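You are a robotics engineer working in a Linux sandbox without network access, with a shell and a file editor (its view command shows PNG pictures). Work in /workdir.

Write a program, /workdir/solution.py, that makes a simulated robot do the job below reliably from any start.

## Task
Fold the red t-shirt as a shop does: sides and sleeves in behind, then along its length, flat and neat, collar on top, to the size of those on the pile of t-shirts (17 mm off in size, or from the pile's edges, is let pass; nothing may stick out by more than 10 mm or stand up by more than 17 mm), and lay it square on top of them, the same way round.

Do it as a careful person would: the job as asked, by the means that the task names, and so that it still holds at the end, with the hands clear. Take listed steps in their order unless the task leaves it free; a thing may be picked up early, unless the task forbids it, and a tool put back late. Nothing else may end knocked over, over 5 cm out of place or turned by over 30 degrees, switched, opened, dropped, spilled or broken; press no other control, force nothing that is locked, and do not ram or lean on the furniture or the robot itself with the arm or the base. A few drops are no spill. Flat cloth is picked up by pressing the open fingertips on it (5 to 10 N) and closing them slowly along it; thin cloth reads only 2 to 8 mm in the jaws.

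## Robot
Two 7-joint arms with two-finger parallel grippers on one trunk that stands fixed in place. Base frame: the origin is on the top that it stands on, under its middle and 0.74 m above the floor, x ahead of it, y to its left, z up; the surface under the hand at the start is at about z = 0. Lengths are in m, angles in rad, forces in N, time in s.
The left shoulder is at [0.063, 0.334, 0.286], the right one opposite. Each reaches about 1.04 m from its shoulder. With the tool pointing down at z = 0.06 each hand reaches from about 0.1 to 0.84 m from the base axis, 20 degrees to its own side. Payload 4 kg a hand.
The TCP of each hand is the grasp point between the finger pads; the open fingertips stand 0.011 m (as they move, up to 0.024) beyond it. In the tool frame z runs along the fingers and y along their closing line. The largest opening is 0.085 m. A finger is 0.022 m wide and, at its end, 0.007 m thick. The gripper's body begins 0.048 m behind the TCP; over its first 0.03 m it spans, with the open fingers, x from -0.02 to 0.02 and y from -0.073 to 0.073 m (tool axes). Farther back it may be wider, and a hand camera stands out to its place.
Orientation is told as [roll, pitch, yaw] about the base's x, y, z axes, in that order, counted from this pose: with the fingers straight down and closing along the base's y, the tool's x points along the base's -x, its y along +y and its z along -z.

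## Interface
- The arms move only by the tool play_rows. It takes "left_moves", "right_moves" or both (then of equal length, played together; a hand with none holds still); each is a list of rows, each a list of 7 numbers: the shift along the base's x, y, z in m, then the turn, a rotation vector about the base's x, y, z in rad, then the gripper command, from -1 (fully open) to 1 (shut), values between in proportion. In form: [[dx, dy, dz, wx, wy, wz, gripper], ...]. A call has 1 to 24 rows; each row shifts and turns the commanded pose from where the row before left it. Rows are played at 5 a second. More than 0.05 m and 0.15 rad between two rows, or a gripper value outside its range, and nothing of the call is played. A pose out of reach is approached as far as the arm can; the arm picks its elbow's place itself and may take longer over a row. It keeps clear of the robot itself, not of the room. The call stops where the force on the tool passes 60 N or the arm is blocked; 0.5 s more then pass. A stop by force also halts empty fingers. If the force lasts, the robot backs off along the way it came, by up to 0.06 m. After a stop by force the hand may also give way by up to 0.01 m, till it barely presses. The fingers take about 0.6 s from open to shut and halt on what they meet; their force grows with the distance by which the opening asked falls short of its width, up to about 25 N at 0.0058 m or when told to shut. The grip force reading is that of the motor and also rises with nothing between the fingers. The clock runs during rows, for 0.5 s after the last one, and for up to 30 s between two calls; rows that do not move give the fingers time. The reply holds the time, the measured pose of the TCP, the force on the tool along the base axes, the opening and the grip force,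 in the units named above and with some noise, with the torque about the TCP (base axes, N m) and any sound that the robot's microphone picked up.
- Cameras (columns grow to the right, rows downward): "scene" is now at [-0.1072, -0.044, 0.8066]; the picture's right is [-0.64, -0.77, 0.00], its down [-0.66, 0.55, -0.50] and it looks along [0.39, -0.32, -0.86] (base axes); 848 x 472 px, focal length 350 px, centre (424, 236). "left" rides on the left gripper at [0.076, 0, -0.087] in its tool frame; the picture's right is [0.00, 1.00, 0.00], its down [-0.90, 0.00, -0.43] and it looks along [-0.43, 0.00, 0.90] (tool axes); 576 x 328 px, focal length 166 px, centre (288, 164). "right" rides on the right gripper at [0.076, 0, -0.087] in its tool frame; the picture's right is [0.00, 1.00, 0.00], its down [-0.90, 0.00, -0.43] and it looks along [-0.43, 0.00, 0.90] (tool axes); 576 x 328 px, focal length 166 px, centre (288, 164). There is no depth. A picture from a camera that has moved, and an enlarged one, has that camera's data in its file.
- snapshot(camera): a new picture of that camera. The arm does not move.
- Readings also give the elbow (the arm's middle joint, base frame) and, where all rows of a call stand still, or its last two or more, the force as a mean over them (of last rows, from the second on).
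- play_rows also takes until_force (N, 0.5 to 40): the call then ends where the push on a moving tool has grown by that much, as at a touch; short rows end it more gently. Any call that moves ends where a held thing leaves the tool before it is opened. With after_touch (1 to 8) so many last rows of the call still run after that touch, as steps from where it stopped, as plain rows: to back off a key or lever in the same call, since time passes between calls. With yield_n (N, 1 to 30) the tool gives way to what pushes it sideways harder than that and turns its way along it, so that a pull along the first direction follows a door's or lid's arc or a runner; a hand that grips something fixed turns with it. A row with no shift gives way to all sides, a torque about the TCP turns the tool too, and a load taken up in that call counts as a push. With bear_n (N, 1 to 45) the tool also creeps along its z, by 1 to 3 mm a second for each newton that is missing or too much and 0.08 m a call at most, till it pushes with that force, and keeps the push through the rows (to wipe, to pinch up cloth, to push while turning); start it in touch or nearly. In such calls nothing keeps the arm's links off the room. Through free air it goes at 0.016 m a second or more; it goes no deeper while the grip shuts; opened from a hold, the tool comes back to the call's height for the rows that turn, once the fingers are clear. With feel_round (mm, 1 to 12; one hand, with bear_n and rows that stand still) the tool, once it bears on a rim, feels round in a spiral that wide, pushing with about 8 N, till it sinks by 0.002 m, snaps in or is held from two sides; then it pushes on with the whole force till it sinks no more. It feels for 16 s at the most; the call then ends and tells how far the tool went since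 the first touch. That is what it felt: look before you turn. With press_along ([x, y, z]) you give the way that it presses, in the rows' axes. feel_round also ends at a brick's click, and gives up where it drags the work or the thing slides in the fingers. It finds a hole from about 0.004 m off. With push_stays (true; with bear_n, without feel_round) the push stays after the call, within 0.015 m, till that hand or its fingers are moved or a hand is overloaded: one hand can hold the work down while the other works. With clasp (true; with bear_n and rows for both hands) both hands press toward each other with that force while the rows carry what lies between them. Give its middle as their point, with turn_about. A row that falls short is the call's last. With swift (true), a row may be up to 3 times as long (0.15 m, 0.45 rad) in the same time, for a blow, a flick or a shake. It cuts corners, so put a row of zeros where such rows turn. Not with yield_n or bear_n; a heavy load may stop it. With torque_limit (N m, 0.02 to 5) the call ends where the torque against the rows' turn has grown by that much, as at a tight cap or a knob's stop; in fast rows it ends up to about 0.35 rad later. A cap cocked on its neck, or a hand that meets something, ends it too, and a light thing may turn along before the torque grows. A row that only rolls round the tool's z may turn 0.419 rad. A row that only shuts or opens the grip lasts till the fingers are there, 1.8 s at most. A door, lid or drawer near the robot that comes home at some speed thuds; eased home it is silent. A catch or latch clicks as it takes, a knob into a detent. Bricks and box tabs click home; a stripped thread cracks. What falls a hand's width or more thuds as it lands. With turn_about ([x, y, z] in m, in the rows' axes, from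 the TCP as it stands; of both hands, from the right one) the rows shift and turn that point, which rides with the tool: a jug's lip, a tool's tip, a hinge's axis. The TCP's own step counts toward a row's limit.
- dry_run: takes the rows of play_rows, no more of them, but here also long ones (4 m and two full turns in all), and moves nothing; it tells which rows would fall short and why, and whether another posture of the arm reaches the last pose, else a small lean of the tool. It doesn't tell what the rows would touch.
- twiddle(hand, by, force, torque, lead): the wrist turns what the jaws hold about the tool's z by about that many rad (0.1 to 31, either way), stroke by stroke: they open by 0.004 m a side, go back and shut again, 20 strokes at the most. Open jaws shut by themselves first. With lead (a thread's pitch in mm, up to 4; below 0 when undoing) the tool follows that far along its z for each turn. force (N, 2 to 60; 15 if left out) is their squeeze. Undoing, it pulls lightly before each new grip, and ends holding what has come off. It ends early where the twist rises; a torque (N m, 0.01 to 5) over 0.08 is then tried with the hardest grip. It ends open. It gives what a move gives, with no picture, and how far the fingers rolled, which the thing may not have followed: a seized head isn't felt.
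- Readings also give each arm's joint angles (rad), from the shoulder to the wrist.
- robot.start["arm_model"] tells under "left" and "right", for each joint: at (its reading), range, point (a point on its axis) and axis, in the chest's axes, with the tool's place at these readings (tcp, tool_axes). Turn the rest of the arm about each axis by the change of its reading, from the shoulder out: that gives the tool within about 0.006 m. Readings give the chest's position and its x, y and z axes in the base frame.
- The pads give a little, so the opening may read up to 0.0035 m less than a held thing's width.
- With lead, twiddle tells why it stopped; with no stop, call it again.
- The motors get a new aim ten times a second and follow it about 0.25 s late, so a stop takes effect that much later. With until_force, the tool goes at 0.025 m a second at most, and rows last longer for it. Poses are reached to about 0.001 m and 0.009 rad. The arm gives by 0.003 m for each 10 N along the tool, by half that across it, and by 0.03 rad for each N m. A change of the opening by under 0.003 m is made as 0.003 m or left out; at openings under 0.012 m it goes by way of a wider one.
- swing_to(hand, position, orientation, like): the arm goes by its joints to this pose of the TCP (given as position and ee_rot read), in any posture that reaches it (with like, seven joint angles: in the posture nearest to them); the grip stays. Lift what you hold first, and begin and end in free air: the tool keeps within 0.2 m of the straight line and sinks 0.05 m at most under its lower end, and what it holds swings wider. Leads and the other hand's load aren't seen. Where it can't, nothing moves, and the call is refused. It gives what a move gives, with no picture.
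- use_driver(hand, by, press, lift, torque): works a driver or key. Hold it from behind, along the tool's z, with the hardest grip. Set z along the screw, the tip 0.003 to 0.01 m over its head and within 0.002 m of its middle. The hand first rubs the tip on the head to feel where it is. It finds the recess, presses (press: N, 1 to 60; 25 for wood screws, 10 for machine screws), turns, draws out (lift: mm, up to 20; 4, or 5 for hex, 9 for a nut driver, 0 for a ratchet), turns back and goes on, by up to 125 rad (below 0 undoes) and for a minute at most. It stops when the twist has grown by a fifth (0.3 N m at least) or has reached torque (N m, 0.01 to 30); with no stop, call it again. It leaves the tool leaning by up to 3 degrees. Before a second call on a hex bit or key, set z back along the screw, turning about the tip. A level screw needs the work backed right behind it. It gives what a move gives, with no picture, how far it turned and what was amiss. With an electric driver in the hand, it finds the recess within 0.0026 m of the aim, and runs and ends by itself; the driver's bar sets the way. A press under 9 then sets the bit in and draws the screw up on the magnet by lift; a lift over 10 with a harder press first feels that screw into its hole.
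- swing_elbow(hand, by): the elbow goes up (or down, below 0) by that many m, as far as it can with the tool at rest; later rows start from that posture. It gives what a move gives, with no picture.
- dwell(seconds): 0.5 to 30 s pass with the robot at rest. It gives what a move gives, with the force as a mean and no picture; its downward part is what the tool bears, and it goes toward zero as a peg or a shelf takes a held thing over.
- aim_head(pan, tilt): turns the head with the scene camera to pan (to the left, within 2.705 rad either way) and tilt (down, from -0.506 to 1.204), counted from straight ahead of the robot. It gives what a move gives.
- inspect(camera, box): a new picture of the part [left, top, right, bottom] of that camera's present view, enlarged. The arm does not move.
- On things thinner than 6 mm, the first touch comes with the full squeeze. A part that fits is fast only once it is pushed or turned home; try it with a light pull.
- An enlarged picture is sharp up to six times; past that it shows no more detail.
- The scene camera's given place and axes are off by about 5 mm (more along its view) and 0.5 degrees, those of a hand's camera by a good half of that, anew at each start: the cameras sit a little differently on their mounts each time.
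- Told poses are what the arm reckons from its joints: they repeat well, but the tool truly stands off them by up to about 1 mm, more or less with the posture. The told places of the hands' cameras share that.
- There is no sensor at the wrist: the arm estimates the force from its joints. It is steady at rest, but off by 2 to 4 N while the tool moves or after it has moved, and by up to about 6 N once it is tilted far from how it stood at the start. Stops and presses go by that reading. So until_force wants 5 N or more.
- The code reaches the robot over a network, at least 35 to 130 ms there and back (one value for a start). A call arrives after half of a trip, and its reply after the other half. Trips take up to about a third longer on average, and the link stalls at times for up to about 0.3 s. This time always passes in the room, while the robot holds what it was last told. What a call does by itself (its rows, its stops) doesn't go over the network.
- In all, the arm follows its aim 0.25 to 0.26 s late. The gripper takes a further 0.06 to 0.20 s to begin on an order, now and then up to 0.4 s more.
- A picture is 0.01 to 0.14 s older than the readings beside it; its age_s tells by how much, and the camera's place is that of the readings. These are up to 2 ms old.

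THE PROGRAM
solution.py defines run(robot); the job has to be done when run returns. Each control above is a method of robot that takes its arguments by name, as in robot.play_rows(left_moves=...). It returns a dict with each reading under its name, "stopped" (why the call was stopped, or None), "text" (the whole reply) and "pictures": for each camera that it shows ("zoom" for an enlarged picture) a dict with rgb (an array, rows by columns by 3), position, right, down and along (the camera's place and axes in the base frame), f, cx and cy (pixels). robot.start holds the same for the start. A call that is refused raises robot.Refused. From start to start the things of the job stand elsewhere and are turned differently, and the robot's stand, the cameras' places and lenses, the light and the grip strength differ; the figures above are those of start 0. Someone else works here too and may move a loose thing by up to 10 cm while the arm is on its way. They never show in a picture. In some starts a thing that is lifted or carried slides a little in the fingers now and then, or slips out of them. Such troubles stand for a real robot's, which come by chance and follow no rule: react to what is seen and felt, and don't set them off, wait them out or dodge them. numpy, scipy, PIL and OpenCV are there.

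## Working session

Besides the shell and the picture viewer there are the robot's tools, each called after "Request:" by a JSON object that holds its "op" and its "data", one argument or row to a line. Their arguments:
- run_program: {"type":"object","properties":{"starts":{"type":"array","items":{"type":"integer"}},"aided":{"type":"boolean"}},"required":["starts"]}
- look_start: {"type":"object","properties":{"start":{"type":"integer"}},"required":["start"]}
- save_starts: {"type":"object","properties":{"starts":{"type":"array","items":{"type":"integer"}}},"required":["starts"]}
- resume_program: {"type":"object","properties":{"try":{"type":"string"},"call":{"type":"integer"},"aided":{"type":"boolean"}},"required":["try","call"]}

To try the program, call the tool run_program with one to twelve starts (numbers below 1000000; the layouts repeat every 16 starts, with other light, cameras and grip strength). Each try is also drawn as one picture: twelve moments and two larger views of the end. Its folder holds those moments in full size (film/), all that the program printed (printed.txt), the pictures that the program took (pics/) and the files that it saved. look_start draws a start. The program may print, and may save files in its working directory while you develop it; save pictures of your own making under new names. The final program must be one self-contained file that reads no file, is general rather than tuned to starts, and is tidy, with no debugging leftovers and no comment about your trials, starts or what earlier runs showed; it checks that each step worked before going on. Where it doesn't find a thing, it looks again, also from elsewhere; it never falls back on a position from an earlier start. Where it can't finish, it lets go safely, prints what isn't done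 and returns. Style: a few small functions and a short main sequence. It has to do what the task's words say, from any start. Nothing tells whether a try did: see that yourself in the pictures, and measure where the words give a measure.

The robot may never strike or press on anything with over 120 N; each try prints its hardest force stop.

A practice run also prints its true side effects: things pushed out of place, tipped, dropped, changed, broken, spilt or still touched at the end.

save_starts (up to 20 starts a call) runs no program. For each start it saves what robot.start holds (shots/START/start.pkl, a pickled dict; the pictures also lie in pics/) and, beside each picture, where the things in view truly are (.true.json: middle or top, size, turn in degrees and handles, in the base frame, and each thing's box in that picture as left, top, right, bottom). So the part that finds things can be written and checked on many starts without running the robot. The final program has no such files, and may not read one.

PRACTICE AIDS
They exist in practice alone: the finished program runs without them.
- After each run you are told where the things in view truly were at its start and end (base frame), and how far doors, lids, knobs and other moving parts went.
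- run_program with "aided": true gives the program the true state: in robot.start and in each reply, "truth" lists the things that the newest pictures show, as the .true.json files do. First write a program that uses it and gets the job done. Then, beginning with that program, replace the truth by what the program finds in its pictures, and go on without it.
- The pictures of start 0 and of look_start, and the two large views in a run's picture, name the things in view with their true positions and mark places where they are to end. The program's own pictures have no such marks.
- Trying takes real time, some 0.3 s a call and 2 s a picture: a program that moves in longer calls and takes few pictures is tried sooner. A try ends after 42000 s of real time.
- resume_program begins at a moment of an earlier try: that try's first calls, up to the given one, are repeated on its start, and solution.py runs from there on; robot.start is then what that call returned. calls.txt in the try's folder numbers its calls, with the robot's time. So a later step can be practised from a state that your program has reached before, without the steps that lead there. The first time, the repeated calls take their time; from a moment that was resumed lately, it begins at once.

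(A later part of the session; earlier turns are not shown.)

View /tmp/m.png

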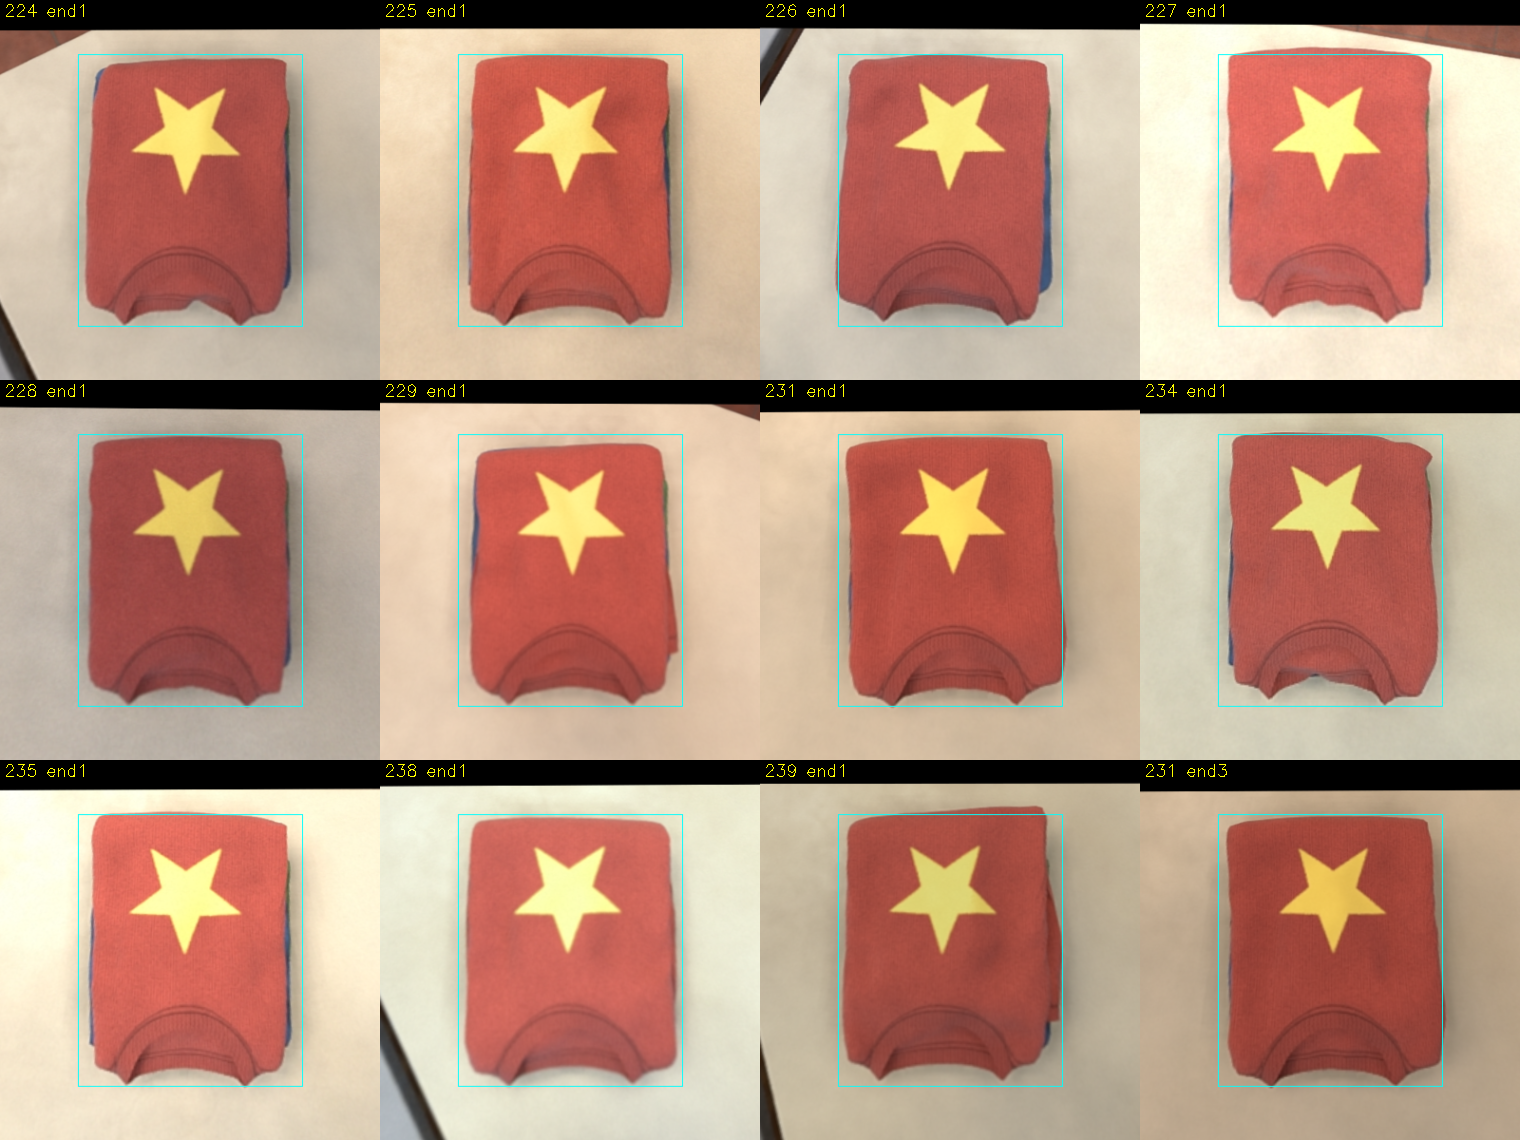

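```bash
cd /workdir && cat dev/core.py
```

```text
"""Fold the red t-shirt as a shop does and lay it on the pile.

The shirt stays face up. For each fold both hands pinch the fold line, lift it until the flap hangs
free and lay the shirt down on the flap: first the two sides, then the lower half, onto the pile.
In a shirt's own axes, s runs from the collar to the hem and t to the left of that.
"""
from contextlib import suppress
from types import SimpleNamespace

import cv2
import numpy as np
from scipy.optimize import least_squares
from scipy.spatial.transform import Rotation

HANDS = ("left", "right")
SIDE = {"left": 1, "right": -1}
FACING = {"left": 1.5 * np.pi, "right": 0.5 * np.pi}  # yaws with the cameras on the outer sides
SHOULDER = {"left": np.array([0.06, 0.33, 0.286]), "right": np.array([0.06, -0.33, 0.286])}
REACH = (0.255, 0.722)       # usable distance from shoulder to wrist
TIP = 0.024                  # shut fingertips beyond the TCP
WRIST = 0.334                # wrist joint behind the fingertips
OPEN = 0.085
AHEAD = np.array([0.35, 0])  # middle of the area that is searched
CELL = 0.002                 # cell size of the views from above
FLAT = 0.005                 # height of a shirt that lies on the table

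P = dict(delta=0.02, offA=0.0, inA=0.04, tH=0.018, tS=0.019, dL=0.0, inset=0.03, gapC=0.07, drag=0.01, roll=0, dragB=0.015, wind=0, sq=0.006, sqat=0.197)


class Failed(Exception):
    """The job cannot be finished."""


class Disturbed(Failed):
    """The shirt was moved or slipped, so the step has to begin with a new look."""


def axes(angle):
    """Unit vectors along a heading and to its left."""
    c, s = np.cos(angle), np.sin(angle)
    return np.array([c, s]), np.array([-s, c])


# ---------------------------------------------------------------- moving

def pose(xy, z, yaw, gap, roll=0.0, pitch=0.0):
    """Fingertip place, yaw, roll across the closing line, pitch about it, and the opening."""
    return np.array([xy[0], xy[1], z, yaw, roll, pitch, gap])


def turn_of(p):
    return Rotation.from_euler("ZXY", p[3:6])


def row(a, b):
    """The row that leads from one pose to the next."""
    shift = b[:3] + turn_of(b).apply([0, 0, TIP]) - a[:3] - turn_of(a).apply([0, 0, TIP])
    turn = (turn_of(b) * turn_of(a).inv()).as_rotvec()
    return [float(x) for x in (*shift, *turn, np.clip(1 - 2 * b[6] / OPEN, -1, 1))]


def leaned(hand, p, may_roll=True):
    """The pose nearest to p, at the same fingertip place, that the arm reaches."""
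    steps = np.arange(-0.8, 0.81, 0.02)
    roll, pitch = (g.ravel() for g in np.meshgrid(steps if may_roll else [p[4]], steps))
    turns = Rotation.from_euler("ZXY", np.c_[np.full_like(roll, p[3]), roll, pitch])
    span = np.linalg.norm(p[:3] + turns.apply([0, 0, WRIST]) - SHOULDER[hand], axis=1)
    miss = np.maximum(0, np.maximum(REACH[0] - span, span - REACH[1]))
    best = np.argmin(1000 * miss + (roll - p[4]) ** 2 + 4 * (pitch - p[5]) ** 2)
    return pose(p, p[2], p[3], p[6], roll[best], pitch[best])


def reachable(poses):
    return {h: leaned(h, p) for h, p in poses.items()}


def across(centre, angle, z, half, gap, lean, ahead=0.0):
    """Both hands on a line across a shirt, closing along it, their wrists leaning apart and by lean to the right."""
    apart = max(0.08, (0.113 - 2 * half) / 0.2)
    return {h: pose(centre + SIDE[h] * half * axes(angle)[1], z, angle + FACING[h], gap, -SIDE[h] * ahead, SIDE[h] * lean - apart)
            for h in HANDS}


def roomiest_lean(places):
    """The least lean that keeps the wrists within reach and the cameras off the shoulders at all these places."""
    def cramp(hand, p):
        span = np.linalg.norm(p[:3] + turn_of(p).apply([0, 0, WRIST]) - SHOULDER[hand])
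        camera = p[:3] + turn_of(p).apply([-0.076, 0, 0.111]) - SHOULDER[hand]
        room = np.linalg.norm([*camera[:2], max(0, camera[2])])
        return max(0, span - REACH[1]) + 0.05 * max(0, REACH[0] - span) + max(0, 0.09 - room)
    return min(np.arange(-0.5, 0.51, 0.02),
               key=lambda lean: abs(lean) + 100 * sum(cramp(h, p) for place in places for h, p in across(*place, 0, lean).items()))


class Arms:
    """The robot with its latest readings."""

    def __init__(self, robot):
        self.robot = robot
        self.reply = robot.start
        self.yaw = {h: robot.start[h + "_ee_rot"][2] for h in HANDS}
        self.gap = {h: robot.start[h + "_finger_gap"] for h in HANDS}
        self.mount = np.zeros(6)

    def at(self, hand):
        turn = Rotation.from_euler("xyz", self.reply[hand + "_ee_rot"])
        tip = np.array(self.reply[hand + "_position"]) - turn.apply([0, 0, TIP])
        yaw, roll, pitch = turn.as_euler("ZXY")
        yaw += 2 * np.pi * round((self.yaw[hand] - yaw) / (2 * np.pi))
        return pose(tip, tip[2], yaw, self.gap[hand], roll, pitch)

    def holds(self, hand):
        """How thick the cloth between the shut fingers is, allowing for the give of the pads."""
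        return self.reply[hand + "_finger_gap"] + 4.5e-5 * self.reply[hand + "_finger_force"]

    def play(self, track, **options):
        rows = {h + "_moves": [row(a[h], b[h]) for a, b in zip(track, track[1:])] for h in track[0]}
        self.reply = self.robot.play_rows(**rows, **options)
        for h, p in track[-1].items():
            self.yaw[h], self.gap[h] = p[3], p[6]

    def follow(self, stations, step=0.045, turn=0.13, gently=False, within=0.015):
        """Move through stations, each a dict of hand -> pose, the hands in step."""
        track = [{h: self.at(h) for h in stations[0]}]
        for goal in stations:
            now = track[-1]
            count = max(max(np.linalg.norm(goal[h][:3] - now[h][:3]) / step, np.linalg.norm(goal[h][3:6] - now[h][3:6]) / turn, 1) for h in now)
            track += [{h: now[h] + share * (goal[h] - now[h]) for h in now} for share in np.linspace(0, 1, int(np.ceil(count)) + 1)[1:]]
        if gently:
            padded = track[:1] * 3 + track + track[-1:] * 3
            track = [{h: sum(p[h] for p in padded[i:i + 4]) / 4 for h in track[0]} for i in range(len(padded) - 3)]
        for first in range(0, len(track) - 1, 24):
            self.play(track[first:first + 25])
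            if self.reply["stopped"]:
                raise Disturbed(f"a move was stopped: {self.reply['stopped']}")
        if any(np.linalg.norm(self.at(h)[:3] - p[:3]) > within for h, p in track[-1].items()):
            raise Failed("a hand could not reach its place")

    def picture(self, camera):
        picture = self.robot.snapshot(camera=camera)["pictures"][camera]
        return remounted(picture, self.mount) if camera == "right" else picture

    def unwind(self, hand):
        """Swing an arm that has wound past its shoulder back to its usual posture."""
        q = self.reply[hand + "_joint angles"]
        if abs(q[2]) > np.pi / 2:
            like = [float(x) for x in (q[0] - np.pi * np.sign(q[0]), -q[1], q[2] - np.pi * np.sign(q[2]), *q[3:])]
            with suppress(self.robot.Refused):
                self.reply = self.robot.swing_to(hand=hand, position=self.reply[hand + "_position"], orientation=self.reply[hand + "_ee_rot"], like=like)


# ---------------------------------------------------------------- seeing

def remounted(picture, error):
    """The picture with its camera shifted and turned, in its own axes, by error."""
    frame = np.column_stack([picture[k] for k in ("right", "down", "along")])
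    right, down, along = (frame @ Rotation.from_rotvec(error[3:]).as_matrix()).T
    return dict(picture, position=picture["position"] + frame @ error[:3], right=right, down=down, along=along)


def pixel(picture, points):
    ray = points - picture["position"]
    scale = picture["f"] / np.maximum(ray @ picture["along"], 1e-6)
    return np.array([picture["cx"] + scale * (ray @ picture["right"]), picture["cy"] + scale * (ray @ picture["down"])])


def view_from_above(picture, origin, angle, z, half):
    """The plane at height z as a square picture about origin, rows along angle, with the table as white."""
    ticks = np.arange(-half, half + CELL / 2, CELL)
    u, n = axes(angle)
    xy = origin + ticks[:, None, None] * u + ticks[None, :, None] * n
    where = (pixel(picture, np.dstack([xy, np.full(xy.shape[:2], z)])) - 0.5).astype("f4")
    rgb = cv2.GaussianBlur(cv2.remap(picture["rgb"], *where, cv2.INTER_LINEAR).astype("f4"), (0, 0), 0.8) + 1
    light = rgb.sum(-1)
    return rgb / np.median(rgb[light >= np.percentile(light, 90)], axis=0), ticks


def redness(rgb):
    return (rgb[..., 0] - 2 * rgb[..., 1] + rgb[..., 2]) / (rgb.max(-1) + 0.08) * (rgb[..., 0] > 1.2 * rgb[..., 2])


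def blueness(rgb):
    return np.minimum(rgb[..., 2] - rgb[..., 0], 3 * (rgb[..., 2] - rgb[..., 1])) / (rgb.max(-1) + 0.08)


def largest(mask):
    """The largest patch of a mask, with its holes filled."""
    contours = cv2.findContours(mask.astype("u1"), cv2.RETR_EXTERNAL, cv2.CHAIN_APPROX_SIMPLE)[0]
    patch = np.zeros(mask.shape, "u1")
    if contours:
        cv2.drawContours(patch, [max(contours, key=cv2.contourArea)], -1, 1, -1)
    return patch > 0


def grown(mask, cells):
    return cv2.dilate(mask.astype("u1"), cv2.getStructuringElement(cv2.MORPH_ELLIPSE, (2 * cells + 1,) * 2)) > 0


def garment(rgb, colour):
    """Masks of a shirt of that colour and of the print on it; they are empty where nothing is seen."""
    value = colour(rgb)
    smooth = cv2.GaussianBlur(value, (0, 0), 1.2)
    tone = max(0.3, np.sort(smooth, axis=None)[-int(0.01 / CELL ** 2)])
    core = largest(~grown(smooth < 0.7 * tone, 2))
    if not core.any():
        return core, core
    hull = cv2.fillConvexPoly(np.zeros(core.shape, "u1"), cv2.convexHull(cv2.findNonZero(core.astype("u1"))), 1)
    cloth = grown(hull, 6) & (value > 0.35 * tone)
    inside = largest(~grown(~grown(cloth, 8), 9))
    yellow = (rgb[..., 1] > 1.2 * np.median(rgb[core, 1])) & (rgb[..., 1] > rgb[..., 2])
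    star = largest(inside & ~cloth & yellow)
    return largest(cloth | grown(star, 2) & inside), star


def cells(mask, ticks):
    return ticks[np.argwhere(mask)]


def extents(mask, ticks):
    """Lowest and highest coordinate of the mask in each row."""
    seen = np.where(mask.any(1), 1.0, np.nan)
    return seen * (ticks[mask.argmax(1)] - CELL / 2), seen * (ticks[::-1][mask[:, ::-1].argmax(1)] + CELL / 2)


def edge_line(ticks, values):
    """Robust slope and offset of an edge."""
    keep = np.isfinite(values)
    for _ in range(3):
        fit = np.polyfit(ticks[keep], values[keep], 1)
        miss = np.abs(values - np.polyval(fit, ticks))
        keep = miss <= max(CELL, 2 * np.nanmedian(miss))
    return fit


def edge_heading(mask):
    """Heading of the mask's straight edges, but for quarter turns."""
    soft = cv2.GaussianBlur(mask.astype("f4"), (0, 0), 3)
    slope = cv2.Sobel(soft, -1, 0, 1) + 1j * cv2.Sobel(soft, -1, 1, 0)
    slope = slope[np.abs(slope) > 0.3]
    return max(np.radians(np.arange(-45, 45, 0.5)), key=lambda a: np.abs(slope) @ np.exp(8 * np.cos(4 * (np.angle(slope) - a))))


def spot(picture, colour, z):
    """Where the print of a shirt is and the rough heading from its collar to its hem, or None."""
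    rgb, ticks = view_from_above(picture, AHEAD, 0.0, z, 0.65)
    mask, star = garment(rgb, colour)
    if star.sum() * CELL ** 2 < 0.001:
        return None
    middle = cells(star, ticks).mean(0)
    points = cells(mask, ticks) - middle

    def hemward(angle):
        s, t = (points @ axis for axis in axes(angle))
        return s[np.abs(t) < 0.06].max() if colour is redness else -s.mean()
    angle = max(edge_heading(mask) + np.pi / 2 * np.arange(-1, 3), key=hemward)
    return SimpleNamespace(origin=AHEAD + middle, angle=angle, z=z, colour=colour, area=star.sum())


def outline(picture, colour, origin, angle, z):
    """The edges of a shirt in the given axes, or None."""
    rgb, ticks = view_from_above(picture, origin, angle, z, 0.33)
    mask = garment(rgb, colour)[0]
    if mask[:, np.abs(ticks) < 0.07].any(1).sum() * CELL < 0.15:
        return None
    (right, left), (near, far) = extents(mask, ticks), extents(mask.T, ticks)
    collar, end = np.nanmin(near[np.abs(ticks) < 0.08]), np.nanmedian(far[np.abs(ticks) < 0.07])
    return SimpleNamespace(colour=colour, origin=origin, angle=angle, z=z, ticks=ticks, mask=mask, left=left, right=right,
                           near=near, far=far, rgb=rgb, collar=collar, end=end, length=end - collar)


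def place(thing, s, t):
    return thing.origin + np.array([s, t]) @ axes(thing.angle)


def measure(picture, colour, z):
    """The outline of the red shirt about its print, or of the pile about its middle, or None."""
    rough = spot(picture, colour, z)
    if not rough:
        return None
    origin, angle, folded = rough.origin, rough.angle, colour is blueness
    for _ in range(3):
        shirt = outline(picture, colour, origin, angle, z - 0.007 * folded)
        if not shirt:
            return None
        straight = (shirt.ticks < shirt.end - 0.025) & (shirt.ticks > (shirt.collar + 0.05 if folded else 0.06))
        if straight.sum() < 20:
            return None
        left, right = (edge_line(shirt.ticks[straight], edge[straight]) for edge in (shirt.left, shirt.right))
        angle += np.arctan((left[0] + right[0]) / 2)
        if folded:
            origin = place(shirt, (shirt.collar + shirt.end) / 2, (left[1] + right[1]) / 2)
    shirt.z, shirt.star, shirt.area, shirt.width = z, rough.origin, rough.area, left[1] - right[1]
    return shirt


# ---------------------------------------------------------------- looking

def search(arms, colour, z):
    """Find a shirt with any camera, from new places as long as it is not seen."""
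    for x, y, pan in ((None, None, None), (0.45, 0.3, 0.0), (0.45, 0.45, 0.7), (0.5, 0.15, -0.7)):
        if x is not None:
            arms.follow([reachable({h: pose((x, SIDE[h] * y), 0.3, np.pi, OPEN) for h in HANDS})], within=1)
            arms.robot.aim_head(pan=pan, tilt=1.05)
        for camera in ("scene", *HANDS):
            found = spot(arms.picture(camera), colour, z)
            if found:
                return found
    raise Failed("the red shirt was not found" if colour is redness else "the pile was not found")


def picture_from_above(arms, thing, turn=np.pi, aside=0.0):
    """Put the right camera over a shirt, with the left hand out of its way, and take a picture."""
    ahead, z = (0.075, 0.41) if thing.colour is redness else (-0.045, thing.z + 0.23)
    xy = place(thing, ahead, aside)
    arms.follow([reachable({"right": pose(xy, z, thing.angle + turn, OPEN),
                            "left": pose((0.5, min(xy[1] + 0.33, 0.48)), 0.25, np.pi, OPEN)})], within=1)
    for hand in HANDS:
        arms.unwind(hand)
    return arms.picture("right")


def fit_mount(views):
    """The right camera's error on its hand and the height of the pile, from sightings of both prints; None if they disagree."""
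    def misses(x):
        seen = [pixel(remounted(picture, x[:6]), point) - pixel(picture, np.r_[found.origin, found.z])
                for point, sightings in zip(x[6:].reshape(2, 3), views) for picture, found in sightings]
        return np.r_[np.ravel(seen) / 0.4, x[:3] / 0.002, x[3:6] / 0.004, (x[8] - FLAT) / 0.001]
    fit = least_squares(misses, np.r_[np.zeros(6), *(np.r_[v[0][1].origin, v[0][1].z] for v in views)])
    return (fit.x[:6], fit.x[11]) if np.abs(fit.fun).max() < 4 else None


def survey(arms):
    """Find the shirt and the pile, and view both with the hand turned two ways to calibrate the right camera."""
    things = [search(arms, redness, FLAT), search(arms, blueness, 0.04)]
    if P["wind"]:
        arms.follow([{"right": pose(things[0].origin + [0, 0.02], 0.41, things[0].angle, OPEN), "left": pose((0.5, 0.15), 0.25, 0, OPEN)}], within=1)
    for aside in (0, 0.03, -0.03):
        views = [], []
        for target, turn in ((0, np.pi / 2), (0, np.pi), (1, np.pi), (1, np.pi / 2)):
            picture = picture_from_above(arms, things[target], turn, aside)
            for i, thing in enumerate(things):
                found = spot(picture, thing.colour, thing.z)
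                if found and found.area > 0.8 * thing.area:
                    views[i].append((picture, found))
        fit = len(views[0]) > 1 and len(views[1]) > 2 and fit_mount(views)
        if fit:
            arms.mount, things[1].z = fit
            return things
        things = [look(arms, thing) for thing in things]
    raise Failed("the shirt and the pile could not be measured")


def look(arms, thing):
    """Measure the shirt or the pile from straight above, wherever it now is."""
    for _ in range(5):
        seen = measure(picture_from_above(arms, thing), thing.colour, thing.z)
        if seen and np.linalg.norm(seen.origin - thing.origin) < 0.04:
            return seen
        thing = seen or search(arms, thing.colour, thing.z)
    raise Failed("the red shirt could not be measured" if thing.colour is redness else "the pile could not be measured")


def astray(arms, thing):
    """How much of a shirt the hands' cameras now see outside the outline that it had."""
    area = 0
    for hand in HANDS:
        picture = arms.picture(hand)
        rgb, ticks = view_from_above(picture, thing.origin, thing.angle, max(thing.z - 0.007, 0.012), 0.33)
        outside = cells(garment(rgb, thing.colour)[0] & ~grown(thing.mask, 7), ticks) @ axes(thing.angle) + thing.origin
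        area += CELL ** 2 * np.sum(np.linalg.norm(outside - picture["position"][:2], axis=1) < 1.3 * picture["position"][2])
    return area


def moved_pile(arms, pile):
    """The pile at the place where a camera now sees its print."""
    sightings = [spot(arms.picture(camera), blueness, pile.z) for camera in HANDS]
    now = max(filter(None, sightings), key=lambda found: found.area, default=None) or spot(arms.picture("scene"), blueness, pile.z)
    if not now:
        raise Failed("the pile was moved out of sight")
    now.angle = pile.angle + (now.angle - pile.angle + np.pi / 4) % (np.pi / 2) - np.pi / 4
    origin = place(now, *(np.array(axes(pile.angle)) @ (pile.origin - pile.star)))
    return SimpleNamespace(**dict(vars(pile), origin=origin, angle=now.angle, star=now.origin))


# ---------------------------------------------------------------- handling cloth

def pinch(arms, shirt, spots, gap, least):
    """Press the open fingertips on the cloth and close them along it, until all its layers are held."""
    arms.follow([reachable({h: pose(p, 0.1, p[3], gap, 0, p[5]) for h, p in spots.items()})])
    if astray(arms, shirt) > 0.001:
        note(arms, "MOVED")
    hands = list(spots)
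    for _ in range(4):
        low = 0.008 - 0.1 * (gap - 0.04)
        arms.follow([{h: pose(spots[h], low + 0.011 * abs(np.sin(spots[h][5])), spots[h][3], gap, 0, spots[h][5]) for h in hands}], step=0.03)
        gaps = [gap] * 5 + [*np.linspace(gap, 0.013, 4), 0]
        arms.play([{h: np.r_[arms.at(h)[:6], g] for h in hands} for g in gaps], bear_n=10, press_along=[0, 0, -1])
        hands = [h for h in spots if arms.holds(h) < least]
        if not hands:
            return
        arms.follow([{h: arms.at(h) + [0, 0, up, 0, 0, 0, g] for h in hands} for up, g in ((0.002, 0.02), (0.02, gap))])
        gap = min(gap + 0.008, 0.08)
    raise Failed("the cloth could not be pinched up")


def carry(arms, stations, **options):
    arms.follow([reachable(s) for s in stations], step=0.025, within=0.03, **options)
    if min(arms.holds(h) for h in HANDS) < 0.002:
        raise Disturbed("the shirt slipped out of the fingers")


def let_go(arms, outward, gap):
    now = {h: arms.at(h) for h in HANDS}
    arms.follow([{h: p + [0, 0, 0, 0, 0, 0, gap] for h, p in now.items()},
                 reachable({h: p + [*(0.01 * outward), 0.06, 0, 0, 0, gap] for h, p in now.items()})], step=0.02, within=1)


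def fold_side(arms, shirt, line, way, outward):
    """Pinch at t = line(s, hand) by the hem and the shoulder, and carry along way(hand), a list of (shift in t, height)."""
    spots = {h: leaned(h, pose(place(shirt, s, line(s, h)), FLAT, shirt.angle + np.pi, 0), may_roll=False)
             for h, s in (("left", shirt.end - 0.022), ("right", shirt.collar + 0.055))}
    pinch(arms, shirt, spots, 0.04, 0.0034)
    n = axes(shirt.angle)[1]
    paths = [[pose(p[:2] + t * n, z + 0.011 * abs(np.sin(p[5])), p[3], 0, 0, p[5]) for t, z in way(h)] for h, p in spots.items()]
    carry(arms, [dict(zip(spots, pair)) for pair in zip(*paths)])
    let_go(arms, outward * n, 0.02)


def strip_widths(pile):
    """Width to fold to at each hand; the cloth spreads a little in the last fold."""
    return {"left": pile.width - P["tH"], "right": pile.width - P["tS"]}


def fold_left_side(arms, shirt, pile):
    width = strip_widths(pile)
    flap = np.nanmax(shirt.left) - pile.width / 2 - 0.013
    room = np.min((cells(pile.mask, pile.ticks) @ axes(pile.angle) + pile.origin - shirt.origin) @ axes(shirt.angle)[1]) - pile.width / 2 - 0.02
    back = np.clip(flap + 0.035 - room, P["inA"], 0.12)
    note(arms, "back %.3f flap %.3f room %.3f" % (back, flap, room))
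    way = [(-0.3 * back, 0.08), (-back, flap + 0.025), (-back, flap + 0.005), (flap - back - 0.025, 0.03), (flap - back + 0.035, 0.012)]
    fold_side(arms, shirt, lambda s, h: width[h] / 2 - P["offA"], lambda h: way, 1)


def fold_right_side(arms, shirt, pile):
    width = strip_widths(pile)
    part = (shirt.ticks > shirt.collar + 0.05) & (shirt.ticks < shirt.end - 0.02)
    edge = edge_line(shirt.ticks[part], shirt.left[part])

    def way(hand):
        """Up and over about the first fold, as a page is turned, then back."""
        hinge, radius = width[hand] - 0.01, width[hand] - 0.025
        arc = [(hinge - radius * np.cos(a), FLAT + radius * np.sin(a)) for a in np.radians([25, 50, 70, 88])]
        return arc + [(hinge - 0.02, radius - 0.005), (0.04, 0.03), (0.01 - P["dragB"], 0.012)]
    fold_side(arms, shirt, lambda s, h: np.polyval(edge, s) - width[h], way, -1)


def fold_onto_pile(arms, shirt, pile):
    gap = P["gapC"]
    s = shirt.collar + pile.length + P["dL"]
    near = np.abs(shirt.ticks - s) < 0.015
    left, right = np.nanmedian(shirt.left[near]), np.nanmedian(shirt.right[near])
    centre, half = place(shirt, s, (left + right) / 2), (left - right) / 2 - P["inset"]
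    slack, hang, top = max(half - P["delta"] / 2, 0.036), pile.length - gap / 2 + 0.005, pile.z + 0.002
    end = pile.length / 2 - 0.55 * gap + 0.004
    start = end - hang + 0.015 - P["drag"]
    lift = [(centre, shirt.angle, z, w) for z, w in ((0.04, half), (0.13, slack), (top + hang + 0.03, slack))]

    def lay(pile):
        return [(place(pile, s, 0), pile.angle, top + z, w) for s, z, w in (
            (start, hang + 0.03, slack), (start, hang, slack), (start + 0.035, hang - 0.025, slack),
            (end - 0.1, 0.115, slack), (end - 0.025, 0.04, half), (end, 0.02, half))]
    lean = roomiest_lean(lift + lay(pile))
    spots = across(centre, shirt.angle, FLAT, half, 0, lean)
    arms.follow([reachable({h: pose(place(shirt, s, SIDE[h] * 0.12), 0.25, spots[h][3], OPEN) for h in HANDS})], within=1)
    pinch(arms, shirt, spots, gap, 0.0062)
    carry(arms, [across(*station, 0, lean) for station in lift], gently=True)
    carry(arms, [across(*lay(pile)[0], 0, lean)], turn=0.07, gently=True)
    if astray(arms, pile) > 0.001:
        note(arms, "PILE MOVED")
    note(arms, "refound %s" % np.round((moved_pile(arms, pile).origin - pile.origin) * 1000))
    carry(arms, [across(*station, 0, lean, ahead * P["roll"]) for station, ahead in zip(lay(pile)[1:], (0, 0, 0.3, 1, 1))], gently=True)
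    let_go(arms, axes(pile.angle)[0], 0.025)
    return pile


def pat_flat(arms, pile):
    """Press the fingertips down on the fold and over the tucked sleeves."""
    pats = [(0.09, 0, 0.07, 0, 0.008), (0.02, 0.017, 0.053, 0.05, 0.01), (0.02, -0.017, 0.053, 0.05, 0.01),
            (-0.035, -0.017, 0.053, 0.05, 0.012), (-0.035, 0.017, 0.053, 0.05, 0.012)]
    lean = roomiest_lean([(place(pile, s, t), pile.angle, pile.z, half) for s, t, half, _, _ in pats])
    for s, t, half, gap, z in pats:
        high, low = (reachable(across(place(pile, s, t), pile.angle, pile.z + z + up + 0.011 * abs(np.sin(lean)), half, gap, lean)) for up in (0.05, 0))
        arms.follow([high], within=1)
        arms.follow([low, low, high], step=0.02, within=1)
        note(arms, "pat %.3f %.3f" % (s, t), True)


def look_at_packet(arms, pile):
    return outline(picture_from_above(arms, pile), redness, pile.origin, pile.angle, pile.z + 0.015)


def tuck_in(arms, pile, packet):
    """Push the packet's sides in, with the sides of the fingers, where they overhang the pile most."""
    edges = {"left": packet.left, "right": -packet.right}
    s = {h: np.clip(packet.ticks[edge > np.nanmax(edge) - 0.004].mean(), -0.06, 0.06) for h, edge in edges.items()}

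    def beside(out, up):
        return reachable({h: pose(place(pile, s[h], SIDE[h] * (pile.width / 2 + 0.011 + out)), pile.z + up, pile.angle + FACING[h], 0.05, 0, -0.05) for h in HANDS})
    arms.follow([beside(0.045, 0.15), beside(0.045, -0.006)], within=1)
    arms.follow([beside(0.02, -0.006), beside(0.007, 0.002), beside(-P["sq"], 0.002), beside(-P["sq"], 0.002), beside(0.025, 0.002)], step=0.01, within=1)
    arms.follow([beside(0.03, 0.08)], within=1)


def note(*a):
    pass


def run(robot):
    arms = Arms(robot)
    shirt, pile = survey(arms)
    pile, shirt = look(arms, pile), look(arms, shirt)
    fold_left_side(arms, shirt, pile)
    shirt = look(arms, shirt)
    fold_right_side(arms, shirt, pile)
    pile, shirt = look(arms, pile), look(arms, shirt)
    pile = fold_onto_pile(arms, shirt, pile)
    pat_flat(arms, pile)
    packet = look_at_packet(arms, pile)
    if packet and 2 * max(np.nanmax(packet.left), -np.nanmin(packet.right)) > P["sqat"]:
        tuck_in(arms, pile, packet)
        look_at_packet(arms, pile)
        pat_flat(arms, pile)
        look_at_packet(arms, pile)
    return arms, shirt, pile
```

```bash
cd /workdir && cat dev/var.py dev/hooks.py dev/build.sh dev/sum.sh
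```

```text
def VAR(k):
    A=dict(inset=.03,delta=.02); B=dict(inset=.035,delta=.01); C=dict(inset=.035,delta=.02); D=dict(inset=.03,delta=.03)
    return {0:A,1:B,2:C,3:D,4:A,5:dict(B,wind=1),7:C,8:A,10:D,11:dict(C,wind=1),14:B,15:D}.get(k%16,{})

# ---- dev hooks
import os, time, traceback
T0=time.time()
def LOG(*a):
    with open('log.txt','a') as f: print(*a,file=f)
def mm(x): return np.round(np.array(x,float)*1000).astype(int).tolist()
class Spy:
    def __init__(s,robot): s._r=robot; s.start=robot.start; s.Refused=robot.Refused; s.n=0; s.red=None; s.blue=None; s.clock=0; s.fold=''
    def __getattr__(s,name):
        f=getattr(s._r,name)
        def call(**k):
            import inspect as I
            r=f(**k); s.n+=1
            if 'left_ee_rot' in r: s.last=r
            if name=='snapshot': s.pic=r['pictures']
            who=[x.function for x in I.stack()[1:6] if x.function not in('follow','play','picture','call','run','<module>','_run','<genexpr>','<listcomp>')][:2]
            s.fold=([x.function[5:] for x in I.stack()[1:10] if x.function.startswith('fold_')][-1:]+[''])[0]
            LOG(f"#{s.n} [{time.time()-T0:5.0f}s t={r.get('clock',0):.1f}] {name} {'<'.join(who)} {k.get('camera','')} {'STOP '+r['stopped'] if r['stopped'] else ''}")
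            if name not in('snapshot','inspect','dry_run'):
                for h in HANDS:
                    R=Rotation.from_euler('xyz',r[h+'_ee_rot'])
                    LOG('    ',h[0],mm(np.array(r[h+'_position'])-R.apply([0,0,TIP])),np.round(R.as_euler('ZXY'),2).tolist(),'F',r[h+'_force'],'gap',r[h+'_finger_gap'],r[h+'_finger_force'],'q',np.round(r[h+'_joint angles'],1).tolist())
                for ln in r['text'].split('\n'):
                    if not ln.startswith(('left_','right_','chest','head','clock')) and 'joints allow' not in ln: LOG('     !',ln)
            if k.get('bear_n'): LOG('PINCH',s.fold,'%.1fs'%(r['clock']-s.clock),[(h[0],round(r[h+'_finger_gap']*1000,1),round(r[h+'_finger_force'])) for h in HANDS if h+'_moves' in k])
            s.clock=r.get('clock',s.clock)
            t=[t for t in r.get('truth',[]) if 'red' in t['name']]
            if t and name=='snapshot': s.red=t[0]
            t=[t for t in r.get('truth',[]) if 'blue' in t['name']]
            if t and 'yaw' in t[0]: s.blue=t[0]
            return r
        return call

NSEE=[0]; NP=[0]; SPY=[None]; NN=[0]
_measure=measure
def measure(picture,colour,z):
    m=_measure(picture,colour,z)
    if m is None: LOG('MEASURE none',colour.__name__); return m
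    m.u,m.n=axes(m.angle)
    if colour is blueness:
        t=SPY[0].blue; tr=[mm([(m.origin-t['centre'][:2])@m.u,(m.origin-t['centre'][:2])@m.n]),round(float(np.degrees(m.angle)+90-t['yaw']),1)] if t else ''
        LOG('PILE',tr,mm(m.origin),'%.1f'%(np.degrees(m.angle)+90),'size',mm([m.width,m.length,m.z])); return m
    NSEE[0]+=1
    idx=[np.argmin(abs(m.ticks-s)) for s in np.linspace(m.collar+0.045,m.end-0.012,6)]
    LOG('SHIRT',mm(m.origin),'%.1f'%np.degrees(m.angle),'s',mm([m.collar,m.end]),'L',mm(np.nan_to_num(m.left[idx])),'R',mm(np.nan_to_num(m.right[idx])))
    t=SPY[0].red
    if t:
        c=np.array(t['own_corners']); neck=np.array(t['neck'][:2]); loc=[mm([(p[:2]-m.origin)@m.u,(p[:2]-m.origin)@m.n,p[2]]) for p in c]
        LOG('TRUE',loc,'neck',mm([(neck-m.origin)@m.u,(neck-m.origin)@m.n]),'top',t['top_z'])
    cv2.imwrite(f'shirt{NSEE[0]}.png',np.clip(m.rgb[::-1,::-1,::-1]*220,0,255).astype('u1'))
    return m
_fit=fit_mount
def fit_mount(views):
    f=_fit(views)
    LOG('MOUNT',[[(mm(o.origin-v[0][1].origin),int(o.area)) for _,o in v] for v in views],f and (np.round(f[0]*1000,1).tolist(),round(f[1]*1000,1)))
    return f
_astray=astray
def astray(arms,thing):
    a=_astray(arms,thing); LOG('ASTRAY',thing.colour.__name__,round(a*1e6)); return a
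_look_at_packet=look_at_packet
def look_at_packet(arms,pile):
    m=_look_at_packet(arms,pile); robot=SPY[0]; NP[0]+=1; t,b=robot.red,robot.blue
    if m is None: LOG('END none'); return m
    at=lambda e,x: np.nan_to_num(e[np.argmin(abs(m.ticks-x))]); xs=(-.085,-.06,-.02,.02,.06,.095)
    LOG('END',NP[0],'box',mm([np.nanmin(m.near),np.nanmax(m.far),np.nanmin(m.right),np.nanmax(m.left)]),'W',mm(np.nanmax(m.left)-np.nanmin(m.right)),'L',mm([at(m.left,x) for x in xs]),'R',mm([at(m.right,x) for x in xs]))
    c=pile.origin; u,n=axes(pile.angle)
    if t:
        f=lambda q: mm([(np.array(q[:2])-c)@u,(np.array(q[:2])-c)@n])
        LOG('END   corners',sorted(f(q) for q in t['corners']),'own',[f(q) for q in t['own_corners']],'neck',f(t['neck']),'top',t['top_z'],'pile',b and f(b['centre']))
    p=remounted(zoom_at(robot,'right',np.r_[c,0.06],0.22),arms.mount)
    g=np.arange(-.16,.16,.0008); xy=c+g[:,None,None]*u+g[None,:,None]*n
    im=cv2.remap(p['rgb'],*(pixel(p,np.dstack([xy,np.full(xy.shape[:2],.055)]))-.5).astype('f4'),1)[::-1,::-1,::-1].copy()
    cv2.rectangle(im,(200-118,200-143),(200+118,200+143),(255,255,0),1); cv2.imwrite(f'end{NP[0]}.png',im)
    return m
_run=run
def zoom_at(robot,cam,point,r):
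    p=robot.pic[cam]; H,W=p['rgb'].shape[:2]
    d=np.array(point)-p['position']; z=d@p['along']; a=p['cx']+p['f']*(d@p['right'])/z; b=p['cy']+p['f']*(d@p['down'])/z; r=r*p['f']/z
    return robot.inspect(camera=cam,box=[int(max(0,a-r)),int(max(0,b-r*.8)),int(min(W,a+r)),int(min(H,b+r*.8))])['pictures']['zoom']
def note(arms,label,snap=False):
    robot=arms.robot
    if snap: robot.red=None; robot.snapshot(camera='right')
    LOG('NOTE',label,snap and robot.red and robot.red['top_z'])
def final_views(robot,arms,pile):
    arms.follow([{'right':pose([0.5,-0.3],0.3,arms.at('right')[3],OPEN)}],within=1)
    robot.snapshot(camera='scene'); cv2.imwrite('side.png',zoom_at(robot,'scene',np.r_[pile.origin,0.05],0.2)['rgb'][...,::-1])
def run(robot):
    k=int(os.getcwd().split('start')[-1].split('_')[0]); P.update(VAR(k)); P.update(dict(inset=.11) if 'mock' in os.getcwd() else {}); LOG('VARIANT',k,k%16,VAR(k))
    spy=SPY[0]=Spy(robot)
    try:
        arms,shirt,pile=_run(spy)
        final_views(spy,arms,pile)
    except Exception as e:
        LOG(traceback.format_exc()); print('EXC',e)
cd /workdir; cat dev/core.py dev/var.py dev/hooks.py > solution.py
# usage: sum.sh runno
for d in $(ls -dv /workdir/runs/$1_start*); do f=$d/log.txt
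echo "$(grep -h ^VARIANT $f | cut -c9- | tr -d "' ") $(grep -h ^PILE $f | tail -1 | sed 's/\] \[[-0-9, ]*\] [-0-9.]* size/]/') $(grep -h ^ASTRAY $f | awk '{printf "%s/", $3}') $(grep -h ^PINCH $f | sed "s/.*s \[//; s/('[lr]', //g; s/, [0-9]*)//g; s/\]//" | tr '\n' '|')" | sed 's/, /,/g'
(grep -hE "^SHIRT" $f | tail -1 | sed 's/.* s \[/  strip s [/' | tr '\n' ' '; grep -hE "^TRUE" $f | tail -1 | sed 's/TRUE \[\[[-0-9]*, \([-0-9]*\), [0-9]*\], \[[-0-9]*, \([-0-9]*\),.*top/hem \1 \2 top/' ; grep -hE "^END" $f | tr '\n' '|' | sed 's/|END   corners.* own/XXX&/; s/|END \([0-9]\)/\nEND \1/g' | sed 's/XXX//; s/|END   corners [^o]*own \[\(\[[^]]*\], \[[^]]*\]\)[^n]*/ hem \1 /; s/|$//; s/END/ /'; echo; grep -hE "^(     ! .*(reach|stopped)|.*Error|.*Failed|.*Disturbed|NOTE .*MOVED|MEASURE)" $f | cut -c1-170 | sort | uniq -c) | grep -v '^$' | sed 's/, /,/g' | cut -c1-210; done
```

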